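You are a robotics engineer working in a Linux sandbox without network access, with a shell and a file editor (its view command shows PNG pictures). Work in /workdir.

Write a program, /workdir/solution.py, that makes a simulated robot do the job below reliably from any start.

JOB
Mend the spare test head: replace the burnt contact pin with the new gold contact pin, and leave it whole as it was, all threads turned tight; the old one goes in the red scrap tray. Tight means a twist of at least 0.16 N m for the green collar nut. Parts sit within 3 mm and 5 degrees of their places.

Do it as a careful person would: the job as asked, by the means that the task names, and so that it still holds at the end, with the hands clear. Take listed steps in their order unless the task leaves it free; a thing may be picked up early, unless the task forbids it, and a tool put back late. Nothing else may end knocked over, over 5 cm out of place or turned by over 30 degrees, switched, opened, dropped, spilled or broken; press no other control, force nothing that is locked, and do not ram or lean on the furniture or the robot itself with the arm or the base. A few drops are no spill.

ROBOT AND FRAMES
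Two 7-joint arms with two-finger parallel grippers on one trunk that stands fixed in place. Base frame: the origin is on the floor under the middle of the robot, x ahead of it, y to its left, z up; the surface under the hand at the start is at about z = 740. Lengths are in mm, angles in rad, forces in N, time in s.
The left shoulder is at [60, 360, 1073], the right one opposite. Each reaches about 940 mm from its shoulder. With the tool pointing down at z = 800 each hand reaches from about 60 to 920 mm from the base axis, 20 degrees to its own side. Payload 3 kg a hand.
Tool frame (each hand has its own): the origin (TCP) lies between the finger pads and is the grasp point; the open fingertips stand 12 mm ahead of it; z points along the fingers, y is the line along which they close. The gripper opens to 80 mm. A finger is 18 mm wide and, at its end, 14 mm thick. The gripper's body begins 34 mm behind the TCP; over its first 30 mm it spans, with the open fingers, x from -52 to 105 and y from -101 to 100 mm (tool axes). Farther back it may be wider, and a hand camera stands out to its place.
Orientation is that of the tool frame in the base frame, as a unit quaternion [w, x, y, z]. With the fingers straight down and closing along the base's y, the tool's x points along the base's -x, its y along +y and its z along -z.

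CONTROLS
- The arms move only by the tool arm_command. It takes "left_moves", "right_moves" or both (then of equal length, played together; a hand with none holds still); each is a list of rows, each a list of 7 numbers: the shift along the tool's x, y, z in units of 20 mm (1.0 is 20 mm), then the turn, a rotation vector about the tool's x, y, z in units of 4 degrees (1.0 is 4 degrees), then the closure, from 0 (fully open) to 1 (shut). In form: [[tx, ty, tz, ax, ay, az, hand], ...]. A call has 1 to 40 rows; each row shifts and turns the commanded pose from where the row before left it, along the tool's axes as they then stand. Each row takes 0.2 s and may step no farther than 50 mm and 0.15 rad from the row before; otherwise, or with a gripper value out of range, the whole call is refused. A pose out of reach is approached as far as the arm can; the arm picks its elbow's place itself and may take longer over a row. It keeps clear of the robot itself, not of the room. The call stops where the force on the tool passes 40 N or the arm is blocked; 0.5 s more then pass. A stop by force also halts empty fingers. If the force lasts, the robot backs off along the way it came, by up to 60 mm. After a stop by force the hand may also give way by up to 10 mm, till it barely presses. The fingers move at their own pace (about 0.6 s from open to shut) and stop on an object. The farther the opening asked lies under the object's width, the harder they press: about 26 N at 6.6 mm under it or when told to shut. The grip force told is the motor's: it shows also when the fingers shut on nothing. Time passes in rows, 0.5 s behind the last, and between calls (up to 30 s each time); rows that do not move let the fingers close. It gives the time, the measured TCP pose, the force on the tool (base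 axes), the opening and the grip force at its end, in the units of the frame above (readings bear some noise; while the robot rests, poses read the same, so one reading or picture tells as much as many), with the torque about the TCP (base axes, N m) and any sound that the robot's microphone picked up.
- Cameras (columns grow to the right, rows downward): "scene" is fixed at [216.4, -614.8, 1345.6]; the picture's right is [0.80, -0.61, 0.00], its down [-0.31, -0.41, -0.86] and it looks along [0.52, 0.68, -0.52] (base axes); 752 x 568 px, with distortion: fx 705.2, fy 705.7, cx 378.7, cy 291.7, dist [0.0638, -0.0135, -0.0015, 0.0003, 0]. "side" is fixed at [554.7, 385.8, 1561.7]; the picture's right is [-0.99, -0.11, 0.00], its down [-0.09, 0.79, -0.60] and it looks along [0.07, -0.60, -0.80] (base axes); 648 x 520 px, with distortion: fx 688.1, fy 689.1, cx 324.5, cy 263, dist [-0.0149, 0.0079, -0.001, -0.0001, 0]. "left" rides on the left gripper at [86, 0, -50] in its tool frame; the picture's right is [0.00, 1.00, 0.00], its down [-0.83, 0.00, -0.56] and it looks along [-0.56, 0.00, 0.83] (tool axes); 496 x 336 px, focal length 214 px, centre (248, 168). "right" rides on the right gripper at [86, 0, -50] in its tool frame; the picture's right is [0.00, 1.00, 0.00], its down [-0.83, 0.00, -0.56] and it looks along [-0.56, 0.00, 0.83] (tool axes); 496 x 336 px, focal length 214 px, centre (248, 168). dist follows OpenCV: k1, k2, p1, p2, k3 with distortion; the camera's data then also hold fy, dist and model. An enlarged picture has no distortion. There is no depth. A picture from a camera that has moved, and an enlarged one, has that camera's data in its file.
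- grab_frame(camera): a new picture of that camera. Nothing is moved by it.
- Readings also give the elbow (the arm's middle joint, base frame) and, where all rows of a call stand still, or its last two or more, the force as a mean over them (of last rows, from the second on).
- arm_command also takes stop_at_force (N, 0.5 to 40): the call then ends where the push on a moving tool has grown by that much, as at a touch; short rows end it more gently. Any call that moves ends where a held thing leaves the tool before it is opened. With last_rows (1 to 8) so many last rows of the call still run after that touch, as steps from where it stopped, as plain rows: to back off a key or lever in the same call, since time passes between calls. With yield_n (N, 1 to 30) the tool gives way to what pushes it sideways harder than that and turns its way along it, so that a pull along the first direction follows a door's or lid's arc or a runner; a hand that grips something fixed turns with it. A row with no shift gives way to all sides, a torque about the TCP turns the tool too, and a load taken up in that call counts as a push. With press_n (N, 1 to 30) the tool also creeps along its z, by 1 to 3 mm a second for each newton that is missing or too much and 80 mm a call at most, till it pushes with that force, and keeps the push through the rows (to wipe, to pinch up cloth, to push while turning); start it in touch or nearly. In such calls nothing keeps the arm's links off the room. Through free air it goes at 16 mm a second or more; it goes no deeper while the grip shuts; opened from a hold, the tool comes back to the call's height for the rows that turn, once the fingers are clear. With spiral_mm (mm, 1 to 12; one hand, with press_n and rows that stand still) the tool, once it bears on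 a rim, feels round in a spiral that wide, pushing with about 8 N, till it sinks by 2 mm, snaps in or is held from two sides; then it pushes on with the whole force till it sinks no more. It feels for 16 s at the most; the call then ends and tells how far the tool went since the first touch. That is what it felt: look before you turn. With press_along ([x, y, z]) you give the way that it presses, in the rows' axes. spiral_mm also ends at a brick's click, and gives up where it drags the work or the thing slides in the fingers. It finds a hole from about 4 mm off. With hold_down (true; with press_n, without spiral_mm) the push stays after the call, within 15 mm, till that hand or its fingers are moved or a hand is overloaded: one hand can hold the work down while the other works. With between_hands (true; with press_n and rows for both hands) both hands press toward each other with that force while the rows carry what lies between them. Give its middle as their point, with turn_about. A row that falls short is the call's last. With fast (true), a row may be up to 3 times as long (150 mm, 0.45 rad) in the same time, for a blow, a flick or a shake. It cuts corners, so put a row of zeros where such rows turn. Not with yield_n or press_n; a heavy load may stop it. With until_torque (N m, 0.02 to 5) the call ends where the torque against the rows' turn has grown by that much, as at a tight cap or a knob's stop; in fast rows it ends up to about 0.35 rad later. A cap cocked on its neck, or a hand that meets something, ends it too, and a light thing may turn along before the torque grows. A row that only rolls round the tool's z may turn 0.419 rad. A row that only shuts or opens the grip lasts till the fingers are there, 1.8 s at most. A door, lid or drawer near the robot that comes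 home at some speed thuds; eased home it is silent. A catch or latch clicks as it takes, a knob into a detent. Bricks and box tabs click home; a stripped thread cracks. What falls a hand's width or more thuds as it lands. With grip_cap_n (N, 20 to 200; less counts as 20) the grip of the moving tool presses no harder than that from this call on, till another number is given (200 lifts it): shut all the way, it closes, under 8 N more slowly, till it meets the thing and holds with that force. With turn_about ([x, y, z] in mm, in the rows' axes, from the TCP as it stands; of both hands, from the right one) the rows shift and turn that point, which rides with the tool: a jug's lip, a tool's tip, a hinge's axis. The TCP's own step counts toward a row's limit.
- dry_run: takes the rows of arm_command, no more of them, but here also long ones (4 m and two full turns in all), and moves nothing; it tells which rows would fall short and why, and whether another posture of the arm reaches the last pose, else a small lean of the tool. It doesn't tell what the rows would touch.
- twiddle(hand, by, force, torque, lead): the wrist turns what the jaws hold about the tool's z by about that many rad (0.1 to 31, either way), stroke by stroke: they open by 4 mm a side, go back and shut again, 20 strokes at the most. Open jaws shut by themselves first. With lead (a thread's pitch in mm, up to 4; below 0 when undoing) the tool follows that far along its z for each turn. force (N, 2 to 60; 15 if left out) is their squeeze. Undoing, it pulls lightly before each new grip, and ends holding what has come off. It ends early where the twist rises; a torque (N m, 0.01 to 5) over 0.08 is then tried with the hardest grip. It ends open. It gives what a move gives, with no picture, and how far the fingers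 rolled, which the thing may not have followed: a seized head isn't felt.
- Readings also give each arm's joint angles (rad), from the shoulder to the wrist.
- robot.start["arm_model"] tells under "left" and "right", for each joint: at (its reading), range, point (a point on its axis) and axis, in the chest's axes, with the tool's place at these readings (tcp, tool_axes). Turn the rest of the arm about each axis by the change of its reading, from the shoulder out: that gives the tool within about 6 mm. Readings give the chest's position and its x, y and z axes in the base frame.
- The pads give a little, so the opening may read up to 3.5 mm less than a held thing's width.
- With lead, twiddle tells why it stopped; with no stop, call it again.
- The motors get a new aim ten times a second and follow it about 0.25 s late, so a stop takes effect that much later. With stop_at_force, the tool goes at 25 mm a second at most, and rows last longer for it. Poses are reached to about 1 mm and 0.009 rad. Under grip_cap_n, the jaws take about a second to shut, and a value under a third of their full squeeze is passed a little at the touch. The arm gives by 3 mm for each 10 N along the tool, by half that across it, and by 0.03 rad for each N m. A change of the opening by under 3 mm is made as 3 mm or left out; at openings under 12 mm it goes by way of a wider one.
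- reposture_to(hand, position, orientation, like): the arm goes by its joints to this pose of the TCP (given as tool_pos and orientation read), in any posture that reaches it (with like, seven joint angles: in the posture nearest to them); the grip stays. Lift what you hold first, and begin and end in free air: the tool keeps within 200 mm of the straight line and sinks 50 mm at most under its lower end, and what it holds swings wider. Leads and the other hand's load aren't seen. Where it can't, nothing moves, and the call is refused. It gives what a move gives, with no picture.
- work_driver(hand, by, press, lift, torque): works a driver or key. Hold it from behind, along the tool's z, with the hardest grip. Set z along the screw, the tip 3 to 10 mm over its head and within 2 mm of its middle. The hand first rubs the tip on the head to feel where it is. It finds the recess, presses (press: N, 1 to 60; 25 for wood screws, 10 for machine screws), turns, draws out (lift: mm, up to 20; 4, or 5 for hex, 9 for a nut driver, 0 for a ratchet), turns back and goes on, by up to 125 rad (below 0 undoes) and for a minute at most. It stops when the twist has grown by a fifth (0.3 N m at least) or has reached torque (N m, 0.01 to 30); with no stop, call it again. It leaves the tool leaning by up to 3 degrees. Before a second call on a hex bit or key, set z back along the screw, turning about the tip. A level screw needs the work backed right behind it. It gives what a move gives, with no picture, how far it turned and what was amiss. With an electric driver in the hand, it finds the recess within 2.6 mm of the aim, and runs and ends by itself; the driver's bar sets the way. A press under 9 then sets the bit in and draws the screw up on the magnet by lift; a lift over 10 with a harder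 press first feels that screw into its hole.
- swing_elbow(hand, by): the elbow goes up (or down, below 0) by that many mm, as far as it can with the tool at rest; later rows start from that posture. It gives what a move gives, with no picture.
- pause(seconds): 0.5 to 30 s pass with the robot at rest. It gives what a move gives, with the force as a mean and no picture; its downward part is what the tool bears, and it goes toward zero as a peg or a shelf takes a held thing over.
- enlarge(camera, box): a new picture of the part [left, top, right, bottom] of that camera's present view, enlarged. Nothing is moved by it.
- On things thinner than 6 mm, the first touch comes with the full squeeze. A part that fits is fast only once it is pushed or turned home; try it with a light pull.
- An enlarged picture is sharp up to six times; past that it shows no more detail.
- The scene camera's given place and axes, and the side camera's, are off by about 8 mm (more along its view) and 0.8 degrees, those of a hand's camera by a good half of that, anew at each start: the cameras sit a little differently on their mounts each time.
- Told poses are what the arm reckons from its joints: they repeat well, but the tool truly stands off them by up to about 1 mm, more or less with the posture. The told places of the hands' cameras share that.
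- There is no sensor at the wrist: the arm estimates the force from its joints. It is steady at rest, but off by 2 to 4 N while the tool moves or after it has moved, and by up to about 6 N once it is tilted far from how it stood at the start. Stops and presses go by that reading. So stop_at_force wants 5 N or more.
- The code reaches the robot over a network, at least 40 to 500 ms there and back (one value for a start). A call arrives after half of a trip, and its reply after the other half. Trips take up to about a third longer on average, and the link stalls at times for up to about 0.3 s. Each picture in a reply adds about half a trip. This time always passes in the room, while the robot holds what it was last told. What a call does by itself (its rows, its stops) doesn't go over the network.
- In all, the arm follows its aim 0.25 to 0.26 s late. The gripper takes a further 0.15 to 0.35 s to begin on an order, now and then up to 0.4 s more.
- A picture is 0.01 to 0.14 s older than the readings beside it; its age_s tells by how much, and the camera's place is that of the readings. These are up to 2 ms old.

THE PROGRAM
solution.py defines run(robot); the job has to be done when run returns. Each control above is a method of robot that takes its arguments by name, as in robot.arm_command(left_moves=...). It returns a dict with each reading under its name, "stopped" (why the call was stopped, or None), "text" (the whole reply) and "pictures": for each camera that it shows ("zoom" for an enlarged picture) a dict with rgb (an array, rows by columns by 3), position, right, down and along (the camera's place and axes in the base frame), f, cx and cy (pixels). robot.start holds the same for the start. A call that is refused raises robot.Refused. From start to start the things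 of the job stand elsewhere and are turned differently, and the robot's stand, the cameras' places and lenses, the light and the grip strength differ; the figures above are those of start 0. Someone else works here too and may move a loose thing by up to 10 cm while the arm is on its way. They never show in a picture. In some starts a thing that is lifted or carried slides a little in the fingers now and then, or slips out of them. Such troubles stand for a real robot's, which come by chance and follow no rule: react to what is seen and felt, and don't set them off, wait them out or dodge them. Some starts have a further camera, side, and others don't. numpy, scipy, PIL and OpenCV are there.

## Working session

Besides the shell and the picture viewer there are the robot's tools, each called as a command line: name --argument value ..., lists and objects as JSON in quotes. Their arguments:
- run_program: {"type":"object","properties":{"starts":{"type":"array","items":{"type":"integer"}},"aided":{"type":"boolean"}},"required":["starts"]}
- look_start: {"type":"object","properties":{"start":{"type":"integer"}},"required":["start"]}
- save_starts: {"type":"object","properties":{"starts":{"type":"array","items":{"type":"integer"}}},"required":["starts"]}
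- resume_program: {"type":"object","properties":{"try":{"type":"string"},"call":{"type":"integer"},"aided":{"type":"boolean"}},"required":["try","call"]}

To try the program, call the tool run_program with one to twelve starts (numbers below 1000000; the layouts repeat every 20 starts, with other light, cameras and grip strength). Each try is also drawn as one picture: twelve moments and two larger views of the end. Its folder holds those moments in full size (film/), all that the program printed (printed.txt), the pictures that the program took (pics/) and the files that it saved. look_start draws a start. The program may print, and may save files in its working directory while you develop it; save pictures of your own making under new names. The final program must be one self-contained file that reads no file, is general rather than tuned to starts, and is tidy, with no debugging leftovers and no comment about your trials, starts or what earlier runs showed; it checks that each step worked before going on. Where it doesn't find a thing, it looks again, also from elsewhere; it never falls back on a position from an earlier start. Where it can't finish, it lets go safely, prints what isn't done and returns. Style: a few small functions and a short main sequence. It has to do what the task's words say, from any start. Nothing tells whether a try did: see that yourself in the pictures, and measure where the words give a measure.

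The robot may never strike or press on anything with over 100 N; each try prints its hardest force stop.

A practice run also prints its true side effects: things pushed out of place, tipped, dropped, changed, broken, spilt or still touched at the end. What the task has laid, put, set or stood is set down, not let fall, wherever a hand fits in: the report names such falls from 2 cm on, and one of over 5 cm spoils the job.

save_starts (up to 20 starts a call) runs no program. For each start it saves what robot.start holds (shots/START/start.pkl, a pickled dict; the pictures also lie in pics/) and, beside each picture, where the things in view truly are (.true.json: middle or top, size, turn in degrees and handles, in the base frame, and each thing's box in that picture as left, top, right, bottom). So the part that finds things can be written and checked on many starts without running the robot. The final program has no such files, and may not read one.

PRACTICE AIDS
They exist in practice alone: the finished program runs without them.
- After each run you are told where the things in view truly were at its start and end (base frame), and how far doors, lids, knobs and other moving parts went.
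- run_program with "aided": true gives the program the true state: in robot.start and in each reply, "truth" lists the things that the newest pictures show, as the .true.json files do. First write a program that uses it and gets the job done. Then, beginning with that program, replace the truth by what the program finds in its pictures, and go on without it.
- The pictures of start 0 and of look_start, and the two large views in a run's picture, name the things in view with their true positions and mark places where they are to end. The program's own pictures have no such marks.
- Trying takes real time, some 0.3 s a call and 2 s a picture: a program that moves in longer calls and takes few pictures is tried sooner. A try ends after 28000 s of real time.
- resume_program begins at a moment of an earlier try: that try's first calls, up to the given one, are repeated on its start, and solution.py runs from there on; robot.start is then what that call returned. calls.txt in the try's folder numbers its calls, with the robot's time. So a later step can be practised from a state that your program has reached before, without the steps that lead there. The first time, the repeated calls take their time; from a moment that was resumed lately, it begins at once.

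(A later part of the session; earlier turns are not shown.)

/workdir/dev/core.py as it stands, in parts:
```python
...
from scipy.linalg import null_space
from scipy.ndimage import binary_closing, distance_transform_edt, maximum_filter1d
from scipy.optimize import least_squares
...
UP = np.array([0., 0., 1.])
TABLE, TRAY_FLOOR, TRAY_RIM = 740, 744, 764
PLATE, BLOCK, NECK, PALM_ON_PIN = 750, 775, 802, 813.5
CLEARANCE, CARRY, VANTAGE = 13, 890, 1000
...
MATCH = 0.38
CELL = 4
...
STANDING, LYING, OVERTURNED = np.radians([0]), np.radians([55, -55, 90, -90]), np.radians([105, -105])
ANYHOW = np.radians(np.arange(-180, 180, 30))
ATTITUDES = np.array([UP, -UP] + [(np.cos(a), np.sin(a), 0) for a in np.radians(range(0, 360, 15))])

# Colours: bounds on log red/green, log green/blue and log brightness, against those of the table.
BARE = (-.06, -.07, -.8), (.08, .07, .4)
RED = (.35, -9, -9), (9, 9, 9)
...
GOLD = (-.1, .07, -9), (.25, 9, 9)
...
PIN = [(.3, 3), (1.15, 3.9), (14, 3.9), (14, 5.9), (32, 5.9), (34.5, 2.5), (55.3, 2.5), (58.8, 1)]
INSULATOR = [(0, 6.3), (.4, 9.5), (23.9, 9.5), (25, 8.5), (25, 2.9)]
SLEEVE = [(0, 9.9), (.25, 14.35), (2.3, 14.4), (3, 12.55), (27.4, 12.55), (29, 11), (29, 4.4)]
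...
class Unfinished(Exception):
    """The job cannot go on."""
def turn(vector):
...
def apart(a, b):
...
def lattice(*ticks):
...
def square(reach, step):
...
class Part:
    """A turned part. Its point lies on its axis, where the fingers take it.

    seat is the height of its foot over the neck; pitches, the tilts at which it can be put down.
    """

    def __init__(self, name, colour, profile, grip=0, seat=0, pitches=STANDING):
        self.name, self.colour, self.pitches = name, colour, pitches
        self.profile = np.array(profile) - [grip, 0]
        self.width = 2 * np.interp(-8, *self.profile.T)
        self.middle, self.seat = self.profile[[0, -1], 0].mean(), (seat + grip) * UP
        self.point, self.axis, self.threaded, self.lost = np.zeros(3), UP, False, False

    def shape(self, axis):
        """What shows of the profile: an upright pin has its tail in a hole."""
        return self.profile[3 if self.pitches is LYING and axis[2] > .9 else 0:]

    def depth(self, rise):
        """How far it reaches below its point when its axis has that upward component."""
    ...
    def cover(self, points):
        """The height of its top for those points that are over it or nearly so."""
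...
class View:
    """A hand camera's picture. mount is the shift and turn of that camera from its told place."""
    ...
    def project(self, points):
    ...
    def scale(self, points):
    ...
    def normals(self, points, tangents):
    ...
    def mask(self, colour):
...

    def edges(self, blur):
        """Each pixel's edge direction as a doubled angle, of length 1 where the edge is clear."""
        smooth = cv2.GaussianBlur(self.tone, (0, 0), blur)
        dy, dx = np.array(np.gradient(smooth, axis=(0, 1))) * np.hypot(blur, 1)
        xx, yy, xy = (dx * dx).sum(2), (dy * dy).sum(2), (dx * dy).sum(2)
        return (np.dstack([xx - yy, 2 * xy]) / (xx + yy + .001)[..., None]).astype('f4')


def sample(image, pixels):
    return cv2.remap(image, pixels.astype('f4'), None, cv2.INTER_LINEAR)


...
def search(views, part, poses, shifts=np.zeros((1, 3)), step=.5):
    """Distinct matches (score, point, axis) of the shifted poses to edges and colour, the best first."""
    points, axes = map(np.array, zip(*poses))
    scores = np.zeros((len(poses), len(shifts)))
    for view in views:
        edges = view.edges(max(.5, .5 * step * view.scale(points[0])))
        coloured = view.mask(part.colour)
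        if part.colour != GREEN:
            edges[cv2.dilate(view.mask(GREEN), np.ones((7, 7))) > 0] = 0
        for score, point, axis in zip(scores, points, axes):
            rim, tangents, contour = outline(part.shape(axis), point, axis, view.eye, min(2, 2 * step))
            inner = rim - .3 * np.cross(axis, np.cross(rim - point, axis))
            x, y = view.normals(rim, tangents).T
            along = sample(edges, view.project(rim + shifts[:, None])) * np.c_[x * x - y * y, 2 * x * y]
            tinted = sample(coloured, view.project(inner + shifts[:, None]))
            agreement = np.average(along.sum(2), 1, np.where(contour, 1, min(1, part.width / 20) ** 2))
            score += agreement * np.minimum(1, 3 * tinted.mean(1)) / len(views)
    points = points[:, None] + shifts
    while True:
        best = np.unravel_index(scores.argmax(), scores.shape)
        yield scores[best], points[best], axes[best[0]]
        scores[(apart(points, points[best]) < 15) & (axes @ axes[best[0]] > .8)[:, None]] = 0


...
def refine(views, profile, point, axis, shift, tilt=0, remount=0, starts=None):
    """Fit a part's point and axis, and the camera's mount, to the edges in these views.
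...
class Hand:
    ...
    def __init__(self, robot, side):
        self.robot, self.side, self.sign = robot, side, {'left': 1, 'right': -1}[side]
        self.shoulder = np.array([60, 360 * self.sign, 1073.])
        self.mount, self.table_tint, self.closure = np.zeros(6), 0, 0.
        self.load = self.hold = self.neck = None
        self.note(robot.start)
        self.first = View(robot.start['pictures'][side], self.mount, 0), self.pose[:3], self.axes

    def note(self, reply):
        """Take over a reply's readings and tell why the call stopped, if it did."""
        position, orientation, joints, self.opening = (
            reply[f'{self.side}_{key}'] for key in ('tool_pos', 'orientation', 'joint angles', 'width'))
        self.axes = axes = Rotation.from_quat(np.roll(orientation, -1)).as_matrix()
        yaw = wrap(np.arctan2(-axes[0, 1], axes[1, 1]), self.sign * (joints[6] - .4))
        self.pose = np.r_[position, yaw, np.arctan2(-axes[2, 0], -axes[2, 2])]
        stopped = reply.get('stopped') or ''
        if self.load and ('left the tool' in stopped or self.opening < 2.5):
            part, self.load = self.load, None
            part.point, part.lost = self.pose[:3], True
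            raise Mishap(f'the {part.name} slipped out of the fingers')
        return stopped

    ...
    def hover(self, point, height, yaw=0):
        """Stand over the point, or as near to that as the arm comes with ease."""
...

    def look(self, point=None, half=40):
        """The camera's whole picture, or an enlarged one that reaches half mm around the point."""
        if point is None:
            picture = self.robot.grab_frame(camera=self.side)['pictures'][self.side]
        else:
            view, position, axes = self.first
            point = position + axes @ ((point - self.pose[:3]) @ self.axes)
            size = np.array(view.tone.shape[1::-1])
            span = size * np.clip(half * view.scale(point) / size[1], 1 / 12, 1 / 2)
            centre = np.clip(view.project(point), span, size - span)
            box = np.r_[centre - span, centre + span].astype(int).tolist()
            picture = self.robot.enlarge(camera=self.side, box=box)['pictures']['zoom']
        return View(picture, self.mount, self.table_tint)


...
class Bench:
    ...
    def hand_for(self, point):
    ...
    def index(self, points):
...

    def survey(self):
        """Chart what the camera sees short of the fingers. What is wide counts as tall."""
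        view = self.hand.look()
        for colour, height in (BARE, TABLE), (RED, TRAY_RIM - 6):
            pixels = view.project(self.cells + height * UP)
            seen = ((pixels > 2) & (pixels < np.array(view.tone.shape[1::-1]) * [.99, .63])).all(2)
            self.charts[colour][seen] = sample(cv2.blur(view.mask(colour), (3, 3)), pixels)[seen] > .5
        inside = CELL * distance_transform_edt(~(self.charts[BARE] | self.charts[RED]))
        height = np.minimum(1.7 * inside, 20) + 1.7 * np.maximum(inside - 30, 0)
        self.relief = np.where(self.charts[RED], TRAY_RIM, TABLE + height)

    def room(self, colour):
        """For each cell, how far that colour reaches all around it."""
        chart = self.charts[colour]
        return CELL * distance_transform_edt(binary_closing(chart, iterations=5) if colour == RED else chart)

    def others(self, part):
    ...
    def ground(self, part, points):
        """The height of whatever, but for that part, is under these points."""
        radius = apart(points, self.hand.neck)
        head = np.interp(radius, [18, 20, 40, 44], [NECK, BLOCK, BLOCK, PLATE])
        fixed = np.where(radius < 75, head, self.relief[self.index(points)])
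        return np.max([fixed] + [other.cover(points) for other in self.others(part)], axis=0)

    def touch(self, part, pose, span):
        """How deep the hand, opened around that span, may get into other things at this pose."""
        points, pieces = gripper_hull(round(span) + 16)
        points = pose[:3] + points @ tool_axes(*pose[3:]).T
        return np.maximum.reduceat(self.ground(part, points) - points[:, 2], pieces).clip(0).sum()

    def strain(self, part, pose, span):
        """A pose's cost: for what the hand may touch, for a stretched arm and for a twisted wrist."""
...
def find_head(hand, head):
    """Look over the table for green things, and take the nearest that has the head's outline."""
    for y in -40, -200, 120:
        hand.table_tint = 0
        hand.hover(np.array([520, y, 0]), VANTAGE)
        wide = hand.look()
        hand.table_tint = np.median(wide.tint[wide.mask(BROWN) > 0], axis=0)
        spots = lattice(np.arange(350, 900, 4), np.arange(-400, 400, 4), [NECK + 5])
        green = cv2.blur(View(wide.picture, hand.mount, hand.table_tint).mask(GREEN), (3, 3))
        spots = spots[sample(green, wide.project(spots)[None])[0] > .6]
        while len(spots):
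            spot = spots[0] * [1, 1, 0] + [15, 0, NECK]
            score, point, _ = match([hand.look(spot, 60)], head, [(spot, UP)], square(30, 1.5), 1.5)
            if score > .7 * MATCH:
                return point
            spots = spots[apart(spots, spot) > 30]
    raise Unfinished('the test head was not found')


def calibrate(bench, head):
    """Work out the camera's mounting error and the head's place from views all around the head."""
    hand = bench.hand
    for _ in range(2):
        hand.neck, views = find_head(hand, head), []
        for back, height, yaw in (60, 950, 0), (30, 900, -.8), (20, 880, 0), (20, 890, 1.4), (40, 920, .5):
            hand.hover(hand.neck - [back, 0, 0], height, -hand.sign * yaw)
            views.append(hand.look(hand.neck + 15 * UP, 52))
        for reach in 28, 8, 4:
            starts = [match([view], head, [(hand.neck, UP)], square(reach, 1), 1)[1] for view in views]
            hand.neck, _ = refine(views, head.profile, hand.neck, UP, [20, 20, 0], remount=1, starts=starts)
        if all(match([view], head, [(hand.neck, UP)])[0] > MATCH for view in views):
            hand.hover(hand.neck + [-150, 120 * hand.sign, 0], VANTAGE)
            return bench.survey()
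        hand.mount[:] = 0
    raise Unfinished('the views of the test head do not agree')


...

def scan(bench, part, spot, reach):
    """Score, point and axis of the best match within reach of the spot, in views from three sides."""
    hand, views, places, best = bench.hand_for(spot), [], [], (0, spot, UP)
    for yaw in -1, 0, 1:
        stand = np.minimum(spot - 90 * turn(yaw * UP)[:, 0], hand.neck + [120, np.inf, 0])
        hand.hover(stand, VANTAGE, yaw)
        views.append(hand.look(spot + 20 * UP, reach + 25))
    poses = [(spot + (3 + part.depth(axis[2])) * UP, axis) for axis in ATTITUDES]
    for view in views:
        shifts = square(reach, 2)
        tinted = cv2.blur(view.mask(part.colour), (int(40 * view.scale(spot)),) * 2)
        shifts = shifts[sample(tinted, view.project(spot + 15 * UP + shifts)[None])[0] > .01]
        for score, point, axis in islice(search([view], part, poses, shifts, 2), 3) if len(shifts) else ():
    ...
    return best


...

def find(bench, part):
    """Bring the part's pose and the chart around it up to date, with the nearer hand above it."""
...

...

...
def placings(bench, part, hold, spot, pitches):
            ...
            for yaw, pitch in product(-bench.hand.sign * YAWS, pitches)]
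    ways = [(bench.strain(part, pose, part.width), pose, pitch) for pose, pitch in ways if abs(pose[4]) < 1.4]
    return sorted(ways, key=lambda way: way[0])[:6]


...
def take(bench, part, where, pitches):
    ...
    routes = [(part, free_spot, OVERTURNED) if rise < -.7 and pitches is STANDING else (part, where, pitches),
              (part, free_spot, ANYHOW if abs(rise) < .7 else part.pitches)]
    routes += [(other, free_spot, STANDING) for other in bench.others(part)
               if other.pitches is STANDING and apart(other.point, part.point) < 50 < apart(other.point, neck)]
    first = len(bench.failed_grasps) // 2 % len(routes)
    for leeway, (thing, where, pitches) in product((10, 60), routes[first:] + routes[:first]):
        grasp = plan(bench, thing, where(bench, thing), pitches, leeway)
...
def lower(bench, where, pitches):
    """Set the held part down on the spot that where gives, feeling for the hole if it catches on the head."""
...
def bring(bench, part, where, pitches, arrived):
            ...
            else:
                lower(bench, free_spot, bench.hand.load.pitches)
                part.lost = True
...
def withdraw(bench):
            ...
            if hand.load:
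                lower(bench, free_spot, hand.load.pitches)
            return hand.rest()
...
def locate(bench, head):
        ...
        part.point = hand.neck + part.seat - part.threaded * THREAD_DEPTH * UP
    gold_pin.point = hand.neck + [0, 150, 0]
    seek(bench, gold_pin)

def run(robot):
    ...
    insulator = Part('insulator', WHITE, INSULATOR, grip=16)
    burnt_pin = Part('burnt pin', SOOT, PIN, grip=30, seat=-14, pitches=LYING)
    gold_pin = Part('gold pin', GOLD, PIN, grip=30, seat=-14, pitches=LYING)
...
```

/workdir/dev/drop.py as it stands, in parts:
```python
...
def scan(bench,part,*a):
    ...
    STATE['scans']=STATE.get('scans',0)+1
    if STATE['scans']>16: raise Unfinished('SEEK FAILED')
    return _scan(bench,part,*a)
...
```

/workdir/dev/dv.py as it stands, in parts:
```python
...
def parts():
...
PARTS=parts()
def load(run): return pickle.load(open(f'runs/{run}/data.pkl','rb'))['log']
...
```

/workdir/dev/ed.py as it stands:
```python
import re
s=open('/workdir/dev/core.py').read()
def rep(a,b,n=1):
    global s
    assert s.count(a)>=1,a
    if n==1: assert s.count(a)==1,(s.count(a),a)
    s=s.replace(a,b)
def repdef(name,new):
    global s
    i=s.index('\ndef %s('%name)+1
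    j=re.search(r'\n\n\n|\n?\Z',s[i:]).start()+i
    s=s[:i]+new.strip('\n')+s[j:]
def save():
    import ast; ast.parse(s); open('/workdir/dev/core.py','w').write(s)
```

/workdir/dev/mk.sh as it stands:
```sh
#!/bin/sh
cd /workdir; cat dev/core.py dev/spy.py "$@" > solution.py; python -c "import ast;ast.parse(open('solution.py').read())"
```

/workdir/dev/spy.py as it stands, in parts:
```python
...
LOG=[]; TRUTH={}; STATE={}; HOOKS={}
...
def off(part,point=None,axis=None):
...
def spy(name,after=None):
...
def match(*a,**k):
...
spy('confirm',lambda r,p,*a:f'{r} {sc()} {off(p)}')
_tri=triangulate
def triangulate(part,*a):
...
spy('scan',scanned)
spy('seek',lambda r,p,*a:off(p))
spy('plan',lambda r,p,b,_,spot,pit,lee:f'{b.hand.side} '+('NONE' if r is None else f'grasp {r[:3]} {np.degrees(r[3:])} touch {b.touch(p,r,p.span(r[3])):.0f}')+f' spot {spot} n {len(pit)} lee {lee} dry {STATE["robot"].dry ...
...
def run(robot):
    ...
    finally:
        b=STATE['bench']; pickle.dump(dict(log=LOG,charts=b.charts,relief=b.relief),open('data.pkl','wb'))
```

```bash
cd /workdir && cp dev/core.py dev/core_v3.py && cat > /tmp/e.py <<'E'
import sys; sys.path.insert(0,'/workdir/dev')
import ed; from ed import *
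rep("from scipy.ndimage import binary_closing, distance_transform_edt, maximum_filter1d","from scipy.ndimage import binary_closing, distance_transform_edt, maximum_filter1d, minimum_filter1d")
rep("PLATE, BLOCK, NECK, PALM_ON_PIN = 750, 775, 802, 813.5","NECK, PALM_ON_PIN = 802, 813.5")
rep("""ANYHOW = np.radians(np.arange(-180, 180, 30))
ATTITUDES = np.array([UP, -UP] + [(np.cos(a), np.sin(a), 0) for a in np.radians(range(0, 360, 15))])
""","""ANYHOW = np.radians([0, 90, -90, 180])
ATTITUDES = np.array([(np.sin(tilt) * np.cos(a), np.sin(tilt) * np.sin(a), np.cos(tilt))
                      for tilt in np.linspace(0, np.pi, 9)
                      for a in np.linspace(0, 2 * np.pi, round(18 * np.sin(tilt)) or 1, endpoint=False)])

# The head's plate, block, hose connector and neck: how far each reaches along x and y, and its top.
FIXTURE = (47, 66, 751), (28, 38, 775), (10, 46, 772), (16, 16, NECK)
""")
rep("INSULATOR = [(0, 6.3),","INSULATOR = [(0, 7),")
rep('''    seat is the height of its foot over the neck; pitches, the tilts at which it can be put down.
    """

    def __init__(self, name, colour, profile, grip=0, seat=0, pitches=STANDING):
        self.name, self.colour, self.pitches = name, colour, pitches
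''','''    grip is the height of that point over its foot; seat, that of its foot over the head's neck.
    """

    def __init__(self, name, colour, profile, grip=0, seat=0):
        self.name, self.colour, self.is_pin = name, colour, profile is PIN
        self.resting = LYING if self.is_pin else ANYHOW
''')
rep("3 if self.pitches is LYING and axis[2] > .9","3 if self.is_pin and axis[2] > .9")
i=ed.s.index("    def edges(self, blur):"); j=ed.s.index("\n\ndef sample(")
ed.s=ed.s[:i]+'''    def sees(self, points):
        """Which points show in the picture short of the fingers."""
        pixels = self.project(points)
        return ((pixels > 2) & (pixels < np.array(self.tone.shape[1::-1]) * [.99, .63])).all(-1)

    def edges(self, scale, slack):
        """For each of twelve directions, how clearly an edge within slack mm faces that way."""
        blur = max(.5, .25 * scale)
        smooth = cv2.GaussianBlur(self.tone, (0, 0), blur)
        dy, dx = np.array(np.gradient(smooth, axis=(0, 1))) * np.hypot(blur, 1)
        xx, yy, xy = (dx * dx).sum(2), (dy * dy).sum(2), (dx * dy).sum(2)
        facing = np.dstack([((xx - yy) * np.cos(a) + 2 * xy * np.sin(a)) / (xx + yy + .001)
                            for a in np.arange(12) * np.pi / 6])
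        disc = cv2.getStructuringElement(cv2.MORPH_ELLIPSE, (2 * int(slack * scale) + 1,) * 2)
        return cv2.dilate(facing.astype('f4'), disc)
'''+ed.s[j:]
rep("edges = view.edges(max(.5, .5 * step * view.scale(points[0])))","edges = view.edges(view.scale(points[0]), 1.15 * (step - .5))")
rep("""            inner = rim - .3 * np.cross(axis, np.cross(rim - point, axis))
            x, y = view.normals(rim, tangents).T
            along = sample(edges, view.project(rim + shifts[:, None])) * np.c_[x * x - y * y, 2 * x * y]
            tinted = sample(coloured, view.project(inner + shifts[:, None]))
            agreement = np.average(along.sum(2), 1, np.where(contour, 1, min(1, part.width / 20) ** 2))
""","""            inner = rim - .3 * np.cross(axis, np.cross(rim - point, axis))
            facing = np.round(np.arctan2(*view.normals(rim, tangents).T[::-1]) * 12 / np.pi) % 12
            pixels = view.project(rim + shifts[:, None])
            pixels[..., 0] = 12 * pixels[..., 0].round() + facing
            agreement = np.average(sample(edges.reshape(len(edges), -1), pixels), 1,
                                   np.where(contour, 1, min(1, part.width / 20) ** 2))
            tinted = sample(coloured, view.project(inner[::3] + shifts[:, None]))
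""")
rep("self.load = self.hold = self.neck = None","self.load = self.hold = self.neck = self.reference = None")
rep("""            part, self.load = self.load, None
            part.point, part.lost = self.pose[:3], True
""","""            part, self.load = self.load, None
            part.lost = True
""")
rep('''    def look(self, point=None, half=40):''','''    def circle(self, point, distance, height):
        """Stand on three sides of the point in turn, facing it."""
        for yaw in -1, 1, 0:
            stand = point - distance * turn(yaw * UP)[:, 0]
            yield self.hover(np.minimum(stand, self.neck + [120, np.inf, 0]), height, yaw)

    def look(self, point=None, half=40):''')
i=ed.s.index("    def survey(self):"); j=ed.s.index("    def room(self, colour):")
ed.s=ed.s[:i]+'''    def floor(self):
        """For each cell, the height of the table or of the head's fixed parts."""
        reach = abs(self.cells - self.hand.neck)[..., :2]
        return np.max([np.where((reach < box[:2]).all(2), box[2], TABLE) for box in FIXTURE], axis=0)

    def survey(self):
        """Chart a new view and give it. What is wide and behind the head counts as rising like the leaflet."""
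        view, x, floor = self.hand.look(), self.cells[..., 0], self.floor()
        for colour, height in (BARE, TABLE), (RED, TRAY_RIM - 6):
            points = self.cells + height * UP
            shown = sample(cv2.blur(view.mask(colour), (3, 3)), view.project(points)) > .5
            self.charts[colour] = np.where(view.sees(points), shown, self.charts[colour])
        inside = CELL * distance_transform_edt(~(self.charts[BARE] | self.charts[RED]))
        front = np.where((inside > 35) & (x > self.hand.neck[0] + 110), x - 35, np.inf).min(0)
        height = np.maximum(np.minimum(1.7 * inside, 20), 1.4 * (x - minimum_filter1d(front, 120 // CELL)))
        self.relief = np.select([floor > TABLE, self.room(RED) > 14, self.charts[RED]],
                                [floor, TRAY_FLOOR, TRAY_RIM], TABLE + height)
        return view

    def overview(self):
        return [self.survey() for _ in self.hand.circle(self.hand.neck, 145, VANTAGE)]

'''+ed.s[j:]
rep("""        radius = apart(points, self.hand.neck)
        head = np.interp(radius, [18, 20, 40, 44], [NECK, BLOCK, BLOCK, PLATE])
        fixed = np.where(radius < 75, head, self.relief[self.index(points)])
        return np.max([fixed] + [other.cover(points) for other in self.others(part)], axis=0)
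""","""        return np.max([self.relief[self.index(points)]] + [other.cover(points) for other in self.others(part)], 0)
""")
rep('''        """How deep the hand, opened around that span, may get into other things at this pose."""''','''        """How deep the hand, opened around that span, may get into other things. Its body counts threefold."""''')
rep("        return np.maximum.reduceat(self.ground(part, points) - points[:, 2], pieces).clip(0).sum()",
"""        depths = np.maximum.reduceat(self.ground(part, points) - points[:, 2], pieces).clip(0)
        return depths[:2].sum() + 3 * depths[2:].sum()""")
rep("""            hand.hover(hand.neck + [-150, 120 * hand.sign, 0], VANTAGE)
            return bench.survey()
""","""            hand.reference = bench.overview()
            return
""")
i=ed.s.index("def scan("); j=ed.s.index("def find(bench")
ed.s=ed.s[:i]+'''def unexplained(bench, part, points):
    """One, but less for points at the head's neck or where another part is known to be."""
    places = [bench.hand.neck] + [other.point for other in bench.others(part)]
    return np.where(np.min([apart(points, place) for place in places], axis=0) < 22, .75, 1)


def changes(bench, part):
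    """The spots where the bench differs most from how it first looked, or where gold shows if that is sought."""
    points, votes, witnesses = bench.cells + (bench.floor() + 10)[..., None] * UP, 0, 0
    for old, new in zip(bench.hand.reference, bench.overview()):
        pixels = new.project(points)
        changed = abs(sample(new.tone, pixels) - sample(old.tone, old.project(points))).max(2) > .15
        votes += new.sees(points) * (changed + 4 * (part.colour == GOLD) * sample(new.mask(GOLD), pixels))
        witnesses += new.sees(points)
    strength = cv2.GaussianBlur(votes / np.maximum(witnesses, 2), (0, 0), 8 / CELL)
    strength *= (bench.relief <= NECK) * unexplained(bench, part, points) ** 4
    for _ in range(5):
        spot = points.reshape(-1, 3)[strength.argmax()]
        strength[apart(points, spot) < 25] = 0
        yield spot


def scan(bench, part, spot):
    """The best few scores, points and axes of the part near the spot, in close views from three sides."""
    hand = bench.hand_for(spot)
    views = [hand.look(spot + 5 * UP, 48) for _ in hand.circle(spot, 100, 950)]
    floor, ticks = bench.floor()[apart(bench.cells, spot) < 15], np.arange(-13.5, 14, 1.5)
    shifts = lattice(ticks, ticks, np.arange(-1, np.ptp(floor) + 16, 2.5))
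    poses = [(np.r_[(spot - part.middle * axis)[:2], floor.min() + part.depth(axis[2])], axis) for axis in ATTITUDES]
    for _, point, axis in islice(search(views, part, poses, shifts, 1.5), 4):
        for step in 1.5, 1, 1:
            axes = [turn(vector) @ axis for vector in .09 * step * square(1, 1)[:, :2] @ null_space([axis]).T]
            poses = [(point + part.middle * (axis - other), other) for other in axes]
            _, point, axis = match(views, part, poses, .7 * step * lattice(*[range(-2, 3)] * 3), step)
        point, axis = refine(views, part.shape(axis), point, axis, [1, 1, 1], .1)
        score = match(views, part, [(point, axis)])[0] * unexplained(bench, part, point)
        yield score, point, np.sign(axis[2]) * UP if abs(axis[2]) > .99 else axis


def seek(bench, part):
    """Find the part in any attitude by looking closely wherever something has changed."""
    for _ in range(3):
        best = [0]
        for spot in changes(bench, part):
            best = max(best, *scan(bench, part, spot), key=lambda found: found[0])
            if best[0] > 1.3 * MATCH:
                break
        if best[0] > .9 * MATCH:
            part.lost, part.point, part.axis = False, *best[1:]
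            return
    raise Unfinished(f'the {part.name} was not found')


'''+ed.s[j:]
rep("""    ways = [(bench.strain(part, pose, part.width), pose, pitch) for pose, pitch in ways if abs(pose[4]) < 1.4]
""","""    ways = [(bench.strain(part, pose, part.width), pose, pitch) for pose, pitch in ways
            if abs(pose[4]) < 1.4 and bench.touch(part, pose, part.width) < 25]
""")
rep("(part, free_spot, ANYHOW if abs(rise) < .7 else part.pitches)]","(part, free_spot, LYING if part.is_pin and abs(rise) > .7 else ANYHOW)]")
rep("if other.pitches is STANDING and apart","if not other.is_pin and apart")
rep("product((10, 60),","product((10, 45),")
rep("lower(bench, free_spot, bench.hand.load.pitches)","lower(bench, free_spot, bench.hand.load.resting)")
rep("lower(bench, free_spot, hand.load.pitches)","lower(bench, free_spot, hand.load.resting)")
rep("    gold_pin.point = hand.neck + [0, 150, 0]\n","")
rep(", seat=-14, pitches=LYING)",", seat=-14)",2)
save()
E
python /tmp/e.py && sed -i 's/,pitches=LYING//g; s/, pitches=LYING//g' dev/dv.py && python - <<'E'
import re
s=open('/workdir/dev/spy.py').read()
i=s.index('_tri=triangulate'); j=s.index("spy('seek'")
s=s[:i]+'''_scan0=scan
def scan(bench,part,spot):
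    old=STATE.get('tag',''); STATE['tag']='scan:'+part.name; c=time.process_time()
    R=sorted(_scan0(bench,part,spot),key=lambda r:-r[0]); STATE['tag']=old
    LOG[-1]['scan']=(spot,0,[(o.name,o.point,o.axis) for o in bench.others(part)]); r=R[0]
    print('%6.1f #%d scan %s:'%(STATE['robot'].t,len(LOG),part.name),spot.round(),'cpu %.0f -> %.2f'%(time.process_time()-c,r[0]),off(part,r[1],r[2]),' '.join('%.2f/%d'%(x[0],np.degrees(np.arccos(np.clip(x[2][2],-1,1)))) for x in R[1:]),flush=True)
    return R
_changes=changes
def changes(bench,part):
    old=STATE.get('tag',''); STATE['tag']='changes:'+part.name
    R=list(_changes(bench,part)); STATE['tag']=old; t=TRUTH.get(NAMES[part.name][0])
    LOG[-1]['changes']=dict(part=part.name,spots=R,others=[(o.name,o.point,o.axis) for o in bench.others(part)],relief=bench.relief.astype('f2'),truth=dict(TRUTH))
    print('%6.1f #%d changes %s:'%(STATE['robot'].t,len(LOG),part.name),' '.join(str((r-bench.hand.neck)[:2].round())+('*%.0f'%apart(r,np.array(t['centre'])) if t and apart(r,np.array(t['centre']))<30 else '') for r in R),flush=True)
    return R
'''+s[j:]
s=s.replace("pickle.dump(dict(log=LOG","pickle.dump(dict(log=LOG")
open('/workdir/dev/spy.py','w').write(s)
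s=open('/workdir/dev/drop.py').read()
s=s.replace("STATE['scans']>16","STATE['scans']>7")
open('/workdir/dev/drop.py','w').write(s)
E
cat > /tmp/t.py <<'E'
import sys; sys.path.insert(0,'dev')
from dv import *
import core_v3 as old
print(len(ATTITUDES))
# compare the fine score, old against new, on the confirm pictures of earlier runs
NAMES={'collar nut':('green collar nut',8.5),'nose sleeve':('steel nose sleeve',14.5),'insulator':('white pin insulator',12.5),'burnt pin':('burnt contact pin',29.5),'gold pin':('gold contact pin',29.5)}
for run in ('022_start14','020_start12'):
  for i,d in enumerate(load(run)):
    if d['tag'].startswith('confirm') and d['pic']['f']>300:
        n=d['tag'].split(':')[1]; p=PARTS[n]; t=next((t for t in d['truth'] if t['name']==NAMES[n][0]),None)
        if t and t['tilt']==0:
            pt=np.array(t['centre'])-(NAMES[n][1]+p.profile[0,0])*UP; v=view(d); vo=old.View(d['pic'],d['mount'],d['tint']); p.pitches=old.LYING if p.is_pin else old.STANDING
            a=match([v],p,[(pt,UP)],square(3,.5)); b=old.match([vo],p,[(pt,UP)],square(3,.5)); print(i,n,'%.2f %.2f'%(a[0],b[0]),end=' | ')
  print()
  for i,d in enumerate(load(run)):
    if d['tag'].startswith(('calibrate','find_head')) and d['pic']['f']>300:
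        v=view(d); neck=load(run)[20]['neck'] if i<2 else neck
        R=list(islice(search([v],PARTS['test head'],[(neck+[5,-7,0],UP)],square(30,1.5),1.5),2)); print(i,'%.2f %.2f'%(R[0][0],R[1][0]),(R[0][1]-neck).round()[:2],end=' | ')
  print()
E
python /tmp/t.py
```

```text
94
22 collar nut 0.56 0.57 | 24 collar nut 0.55 0.55 | 26 collar nut 0.81 0.82 | 28 nose sleeve 0.59 0.61 | 30 nose sleeve 0.60 0.61 | 32 nose sleeve 0.69 0.70 | 34 insulator 0.68 0.69 | 36 insulator 0.68 0.69 | 68 burnt pin 0.80 0.80 | 70 burnt pin 0.51 0.51 | 78 gold pin 0.59 0.60 | 80 gold pin 0.63 0.64 | 107 gold pin 0.73 0.74 | 179 insulator 0.68 0.69 | 181 nose sleeve 0.70 0.70 | 183 nose sleeve 0.64 0.65 | 
1 0.90 0.55 [ 0. -2.] | 2 0.88 0.58 [-2. -2.] | 3 0.89 0.59 [-6.  0.] | 4 0.86 0.60 [-4. -2.] | 5 0.87 0.55 [ 0. -4.] | 6 0.88 0.56 [-2. -2.] | 9 0.90 0.58 [  4. -10.] | 10 0.90 0.62 [ 4. -6.] | 11 0.89 0.58 [ 5. -2.] | 12 0.88 0.62 [ 2. -6.] | 13 0.88 0.58 [-6. -4.] | 14 0.90 0.59 [-1. -7.] | 
23 collar nut 0.58 0.59 | 25 collar nut 0.53 0.53 | 27 collar nut 0.81 0.82 | 29 nose sleeve 0.57 0.58 | 31 nose sleeve 0.61 0.61 | 33 nose sleeve 0.65 0.66 | 35 insulator 0.72 0.72 | 37 insulator 0.64 0.64 | 39 insulator 0.86 0.88 | 41 burnt pin 0.83 0.84 | 43 burnt pin 0.55 0.56 | 47 gold pin 0.63 0.65 | 49 gold pin 0.66 0.67 | 51 gold pin 0.78 0.78 | 53 insulator 0.85 0.87 | 55 insulator 0.89 0.90 | 57 insulator 0.70 0.70 | 59 nose sleeve 0.67 0.67 | 61 nose sleeve 0.65 0.64 | 63 nose sleeve 0.60 0.60 | 65 collar nut 0.79 0.80 | 67 collar nut 0.79 0.80 | 69 collar nut 0.55 0.56 | 71 collar nut 0.54 0.55 | 72 collar nut 0.57 0.57 | 
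1 0.92 0.61 [10.  4.] | 2 0.90 0.60 [10.  4.] | 3 0.89 0.59 [6. 8.] | 4 0.91 0.63 [10.  4.] | 5 0.89 0.64 [ 8. -4.] | 6 0.92 0.61 [11.  0.] | 16 0.92 0.57 [-1.  0.] | 17 0.90 0.57 [2. 2.] | 18 0.89 0.56 [2. 2.] | 19 0.87 0.59 [2. 2.] | 20 0.90 0.58 [4. 0.] | 21 0.90 0.55 [2. 0.] | 
```

```bash
cd /workdir && sed -i 's/if score > .7 \* MATCH:\n                return point/X/' dev/core.py && python - <<'E'
import sys; sys.path.insert(0,'/workdir/dev')
import ed; from ed import *
rep("            if score > .7 * MATCH:\n                return point","            if score > 1.7 * MATCH:\n                return point")
save()
E
sh dev/mk.sh dev/drop.py
```

```text
(no output)
```

run_program --starts '[17,18,19]' --aided true

```text
start 17: the program ran to its end; ended at 1026 s after 428 calls; force stops 0; side effects: none; picture: runs/023_start17/film.png
truly, at the start (base frame, mm): gold contact pin middle [538.0, 158.0, 775.0], turned -96.0 degrees; steel nose sleeve middle [550.0, -10.0, 817.0], turned -90.0 degrees; green collar nut middle [550.0, -10.0, 803.0], turned -90.0 degrees; burnt contact pin middle [550.0, -10.0, 817.0], turned -90.0 degrees; red scrap tray top [560.0, -230.0, 744.0], turned -90.0 degrees; spare pin block middle [541.0, 180.0, 750.0], turned -96.0 degrees; leaflet middle [818.0, -194.0, 873.0], turned -87.0 degrees; red scrap tray middle [560.0, -230.0, 752.0], turned -90.0 degrees
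truly, at the end (base frame, mm): gold contact pin middle [550.0, -10.0, 817.0], turned 145.0 degrees; white pin insulator middle [448.0, -85.0, 753.0], turned -89.0 degrees; steel nose sleeve middle [461.0, -12.0, 755.0], turned -115.0 degrees; green collar nut middle [390.0, 54.0, 749.0], turned 47.0 degrees; burnt contact pin middle [562.0, -229.0, 750.0], turned -89.0 degrees; red scrap tray top [560.0, -230.0, 744.0], turned -90.0 degrees; red scrap tray middle [560.0, -230.0, 752.0], turned -90.0 degrees; leaflet middle [818.0, -194.0, 873.0], turned -87.0 degrees; spare pin block middle [541.0, 181.0, 750.0], turned -96.0 degrees
ort 
      dry right hand would fall short: row 1, 2, 3, 4, 5, 6 (row 1: joint 5, 6 at its end (1 is at the shoulder); short 
      dry right hand would fall short: row 1, 2, 3, 4, 5, 6, 7, 8 (row 1: joint 3, 5, 6 at its end (1 is at the shoulder
      dry right hand would fall short: row 1, 2, 3, 4, 5, 6, 7, 8, 9 (row 1: joint 3, 5, 6 at its end (1 is at the shoul
      dry right hand would fall short: row 1, 2, 3, 4, 5, 6, 7 (row 1: joint 5, 6 at its end (1 is at the shoulder); sho
      dry right hand would fall short: row 1, 2, 3, 4, 5, 6, 8, 9 (row 1: joint 5, 6 at its end (1 is at the shoulder); 
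      dry right hand would fall short: row 1, 2, 3, 4, 5, 6, 7, 8 (row 1: joint 3, 5, 6 at its end (1 is at the shoulder
      dry right hand would fall short: row 1, 2, 3, 4, 5, 6, 7, 8, 9, 10 (row 1: joint 3, 5, 6 at its end (1 is at the s
      dry right hand would fall short: row 1, 2, 3, 4, 5, 6, 7, 8 (row 1: joint 3, 5, 6 at its end (1 is at the shoulder
      dry right hand would fall short: row 1, 2, 3, 4, 5, 6, 8, 9, 10 (row 1: joint 5, 6 at its end (1 is at the shoulde
      dry right hand would fall short: row 1, 2, 3, 4, 5, 6, 7, 8, 9, 10, 11 (row 1: joint 3, 5, 6 at its end (1 is at t
      dry right hand would fall short: row 1, 2, 3, 4, 5, 6, 7, 8 (row 1: joint 3, 5, 6 at its end (1 is at the shoulder
      dry right hand would fall short: row 1, 2, 3, 4, 5, 6, 7, 8 (row 1: joint 3, 5, 6 at its end (1 is at the shoulder
      dry right hand would fall short: row 1, 2, 3, 4, 5, 6, 7, 8, 9 (row 1: joint 3, 5, 6 at its end (1 is at the shoul
      dry right hand would fall short: row 1, 2, 3, 4, 5, 6, 7, 8, 9 (row 1: joint 3, 5, 6 at its end (1 is at the shoul
      dry right hand would fall short: row 1, 2, 3, 4, 5, 6, 7, 8, 9, 10 (row 1: joint 3, 5, 6 at its end (1 is at the s
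      dry right hand would fall short: row 1, 2, 3, 4, 5, 6, 7, 8 (row 1: joint 3, 5, 6 at its end (1 is at the shoulder
      dry right hand would fall short: row 1, 2, 3, 4, 5, 6, 7, 8, 9 (row 1: joint 3, 5, 6 at its end (1 is at the shoul
      dry right hand would fall short: row 1, 2, 3, 4, 5, 6, 7, 8, 9 (row 1: joint 3, 5, 6 at its end (1 is at the shoul
      dry right hand would fall short: row 1, 2, 3, 4, 5, 6, 7, 8, 9 (row 1: joint 3, 5, 6 at its end (1 is at the shoul
 995.2 #124 plan insulator: right NONE spot [ 452. -156.  740.] n 4 lee 45 dry 90
Stopped: the insulator is out of reach. Not done: fit the insulator, fit the nose sleeve, tighten the collar nut.

start 18: the program ran to its end; ended at 1033 s after 409 calls; force stops 0; side effects: none; picture: runs/023_start18/film.png
truly, at the start (base frame, mm): gold contact pin middle [487.0, 191.0, 775.0], turned -130.0 degrees; steel nose sleeve middle [600.0, 140.0, 817.0], turned -90.0 degrees; green collar nut middle [600.0, 140.0, 803.0], turned -90.0 degrees; burnt contact pin middle [600.0, 140.0, 817.0], turned -90.0 degrees; red scrap tray top [610.0, -80.0, 744.0], turned -90.0 degrees; leaflet middle [779.0, -127.0, 873.0], turned -91.0 degrees; red scrap tray middle [610.0, -80.0, 752.0], turned -90.0 degrees; spare pin block middle [501.0, 208.0, 750.0], turned -130.0 degrees
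truly, at the end (base frame, mm): gold contact pin middle [600.0, 140.0, 817.0], turned -98.0 degrees; white pin insulator middle [600.0, 140.0, 815.0], turned -64.0 degrees; steel nose sleeve middle [600.0, 140.0, 817.0], turned 46.0 degrees; green collar nut middle [600.0, 140.0, 803.0], turned 58.0 degrees; burnt contact pin middle [614.0, -79.0, 750.0], turned -90.0 degrees; red scrap tray top [610.0, -80.0, 744.0], turned -90.0 degrees; spare pin block middle [501.0, 208.0, 750.0], turned -130.0 degrees
lower nose sleeve: [424.2 132.3 754.4] tool [89.7 29.1]
 786.0 #110 confirm nose sleeve: False [0.07] mid [424.2 129.3 754.4] tilt 90.0 | err [-2.8  7.3  0.4] true tilt 95
 795.3 #113 changes nose sleeve: [-169.  -12.]*8 [ 19. -12.] [-97. -20.] [  -9. -216.] [-177.  -36.]*18
 804.5 #116 scan nose sleeve: [432. 128. 750.] cpu 15 -> 0.62 mid [427.4 122.1 753.4] tilt 95.0 | err [ 0.4  0.1 -0.6] true tilt 95 0.36/126 0.35/83 0.31/62
 804.5 #116 seek nose sleeve: mid [427.4 122.1 753.4] tilt 95.0 | err [ 0.4  0.1 -0.6] true tilt 95
 821.1 #117 plan nose sleeve: right grasp [427.4 125.1 756.6] [ 90.5 -30. ] touch 5 spot [600.5 140.4 802. ] n 1 lee 10 dry 20
 826.9 #118 confirm nose sleeve: True [0.59] mid [427.5 122.5 753.4] tilt 95.0 | err [ 0.5  0.5 -0.6] true tilt 95
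 836.4 #118 pick nose sleeve: w 24.1 hold [-2.  -0.2  3.4]
 842.7 #119 inspect nose sleeve: [0.6] hold [-1.4 -0.9  4. ] axis [-52.1  -0.3 -23.8] mid [602.  140.6 874.4] tilt 0.5 | err [ 1.  -0.4 -0.6] true tilt 1
      stop 871.6 from [599.2 136.2 831.1] of 3 [598.7, 135.1, 819.5] F [-0.8, -1.1, 9.5] w 24.1 None 
 878.1 #119 lower nose sleeve: [601.4 138.6 819.5] tool [60.5 65.3]
 881.9 #120 confirm nose sleeve: True [0.56] mid [601.1 139.9 816.5] tilt 0.0 | err [ 0.1  0.9 -0.5] true tilt 0
 883.7 #122 confirm collar nut: True [0.84] mid [496.1  99.1 748.5] tilt 0.0 | err [ 0.1  0.1 -0.5] true tilt 0
 883.7 #123 plan collar nut: right grasp [496.1  99.1 755.5] [0. 0.] touch 0 spot [600.5 140.4 799. ] n 1 lee 10 dry 22
 887.4 #124 confirm collar nut: True [0.77] mid [496.   99.  748.5] tilt 0.0 | err [-0.  -0.  -0.5] true tilt 0
 897.3 #124 pick collar nut: w 39.4 hold [-0.1  0.1  0.3]
 903.0 #125 inspect collar nut: [0.78] hold [-0.3  0.3  0.3] axis [ -0.3   0.1 -57.3] mid [600.4 140.8 867.9] tilt 0.3 | err [ 0.4  0.8 -0.1] true tilt 0
 918.8 #125 lower collar nut: [600.7 140.4 814.5] tool [0.  0.2]
 920.3 #126 confirm collar nut: True [0.56] mid [600.3 140.2 807.5] tilt 0.0 | err [0.3 0.2 0.5] true tilt 0
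 922.9 #128 confirm collar nut: True [0.54] mid [600.3 140.2 807.5] tilt 0.0 | err [0.3 0.2 0.5] true tilt 0
      twiddle 25 t 998.0 [599.7, 140.4, 813.9] w 60.5 rolled  17.104 strokes: 6
      twiddle 25 t 1023.1 [600.2, 140.4, 813.8] w 59.9 rolled  1.85 strokes: 3 stopped: the twist at the wrist rose to the torque asked for
1028.5 #129 confirm collar nut: True [0.55] mid [600.6 140.4 802.5] tilt 0.0 | err [ 0.6  0.4 -0.5] true tilt 0
1028.5 #129 tighten collar nut: 
The test head is mended.

start 19: the program ran to its end; ended at 1055 s after 402 calls; force stops 0; side effects: probe collar on the floor; picture: runs/023_start19/film.png
truly, at the start (base frame, mm): gold contact pin middle [659.0, 183.0, 775.0], turned -113.0 degrees; steel nose sleeve middle [650.0, -10.0, 817.0], turned -90.0 degrees; green collar nut middle [650.0, -10.0, 803.0], turned -90.0 degrees; burnt contact pin middle [650.0, -10.0, 817.0], turned -90.0 degrees; red scrap tray top [660.0, -230.0, 744.0], turned -90.0 degrees; red scrap tray middle [660.0, -230.0, 752.0], turned -90.0 degrees; spare pin block middle [668.0, 204.0, 750.0], turned -113.0 degrees; leaflet middle [863.0, -182.0, 873.0], turned -86.0 degrees
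truly, at the end (base frame, mm): gold contact pin middle [650.0, -10.0, 817.0], turned 154.0 degrees; white pin insulator middle [650.0, -10.0, 815.0], turned 149.0 degrees; steel nose sleeve middle [650.0, -10.0, 817.0], turned -61.0 degrees; green collar nut middle [-3077.0, 19.0, 19.0], turned -141.0 degrees; burnt contact pin middle [663.0, -229.0, 750.0], turned -90.0 degrees; red scrap tray top [660.0, -230.0, 744.0], turned -90.0 degrees
lt 0
 855.2 #108 confirm nose sleeve: False [0.0] mid [ 552.3 -104.3  754.5] tilt 0.0 | err [60.3 45.7 -0.5] true tilt 0
Trying again: the nose sleeve has moved.
 869.5 #111 changes nose sleeve: [22. -5.] [-110.  -33.] [-154. -137.]*4 [-234.  111.] [ -10. -217.]
 880.4 #114 scan nose sleeve: [672. -16. 785.] cpu 47 -> 0.23 mid [658.5  -8.5 781.4] tilt 152.8 | err [166.5 141.5  26.4] true tilt 0 0.13/97 0.12/120 0.10/71
 921.1 #117 scan nose sleeve: [540. -44. 750.] cpu 15 -> 0.05 mid [550.6 -27.7 774.7] tilt 135.0 | err [ 58.6 122.3  19.7] true tilt 0 0.05/136 0.05/51 0.04/49
 946.8 #120 scan nose sleeve: [ 496. -148.  750.] cpu 16 -> 0.72 mid [ 492.5 -151.   754.5] tilt 0.0 | err [ 0.5 -1.  -0.5] true tilt 0 0.36/180 0.22/87 0.20/85
 946.8 #120 seek nose sleeve: mid [ 492.5 -151.   754.5] tilt 0.0 | err [ 0.5 -1.  -0.5] true tilt 0
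 964.3 #121 plan nose sleeve: right grasp [ 492.5 -151.   757.5] [-30.   0.] touch 0 spot [650.1 -10.9 802. ] n 1 lee 10 dry 20
 969.5 #122 confirm nose sleeve: True [0.67] mid [ 492.7 -150.8  754.5] tilt 0.0 | err [ 0.7 -0.8 -0.5] true tilt 0
 980.3 #122 pick nose sleeve: w 24.8 hold [ 0.6 -0.4 -0.3]
 988.2 #123 inspect nose sleeve: [0.68] hold [ 0.7 -1.3  0.1] axis [ -0.2   0.1 -57.3] mid [650.  -11.5 873.6] tilt 0.3 | err [ 0.  -0.5 -0.4] true tilt 0
1005.9 #123 lower nose sleeve: [650.3 -11.6 819.5] tool [-0.2 -0. ]
1007.6 #124 confirm nose sleeve: True [0.61] mid [650.2 -11.2 816.5] tilt 0.0 | err [ 0.2 -1.2 -0.5] true tilt 0
1010.4 #126 confirm collar nut: True [0.85] mid [547.4 -24.9 748.5] tilt 0.0 | err [ 0.4 -0.9 -0.5] true tilt 0
1010.4 #127 plan collar nut: right grasp [547.4 -24.9 755.5] [0. 0.] touch 0 spot [650.1 -10.9 799. ] n 1 lee 10 dry 22
1015.6 #128 confirm collar nut: True [0.84] mid [547.2 -24.9 748.5] tilt 0.0 | err [ 0.2 -0.9 -0.5] true tilt 0
1027.0 #128 pick collar nut: w 39.4 hold [-0.3 -0.2  0.2]
  DROP collar nut at [-36.3  -5.  868.2] [ 74.9 -43.3]
Trying again: the collar nut slipped out of the fingers.
      ** truth green collar nut [-534.0, -278.0, 20.0] -> [-1505.0, -168.0, 20.0] tilt 90
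      ** truth green collar nut [-1505.0, -168.0, 20.0] -> [-2845.0, -10.0, 20.0] tilt 90
      ** truth green collar nut [-2845.0, -10.0, 20.0] -> [-2904.0, -3.0, 20.0] tilt 90
      ** truth green collar nut [-2904.0, -3.0, 20.0] -> [-3077.0, 19.0, 19.0] tilt 90
1050.3 #131 changes collar nut: [26.  3.] [ 10. -21.] [ 2. 23.] [ -10. -217.] [ 42. -17.]
Stopped: ON THE FLOOR. Not done: tighten the collar nut.
```

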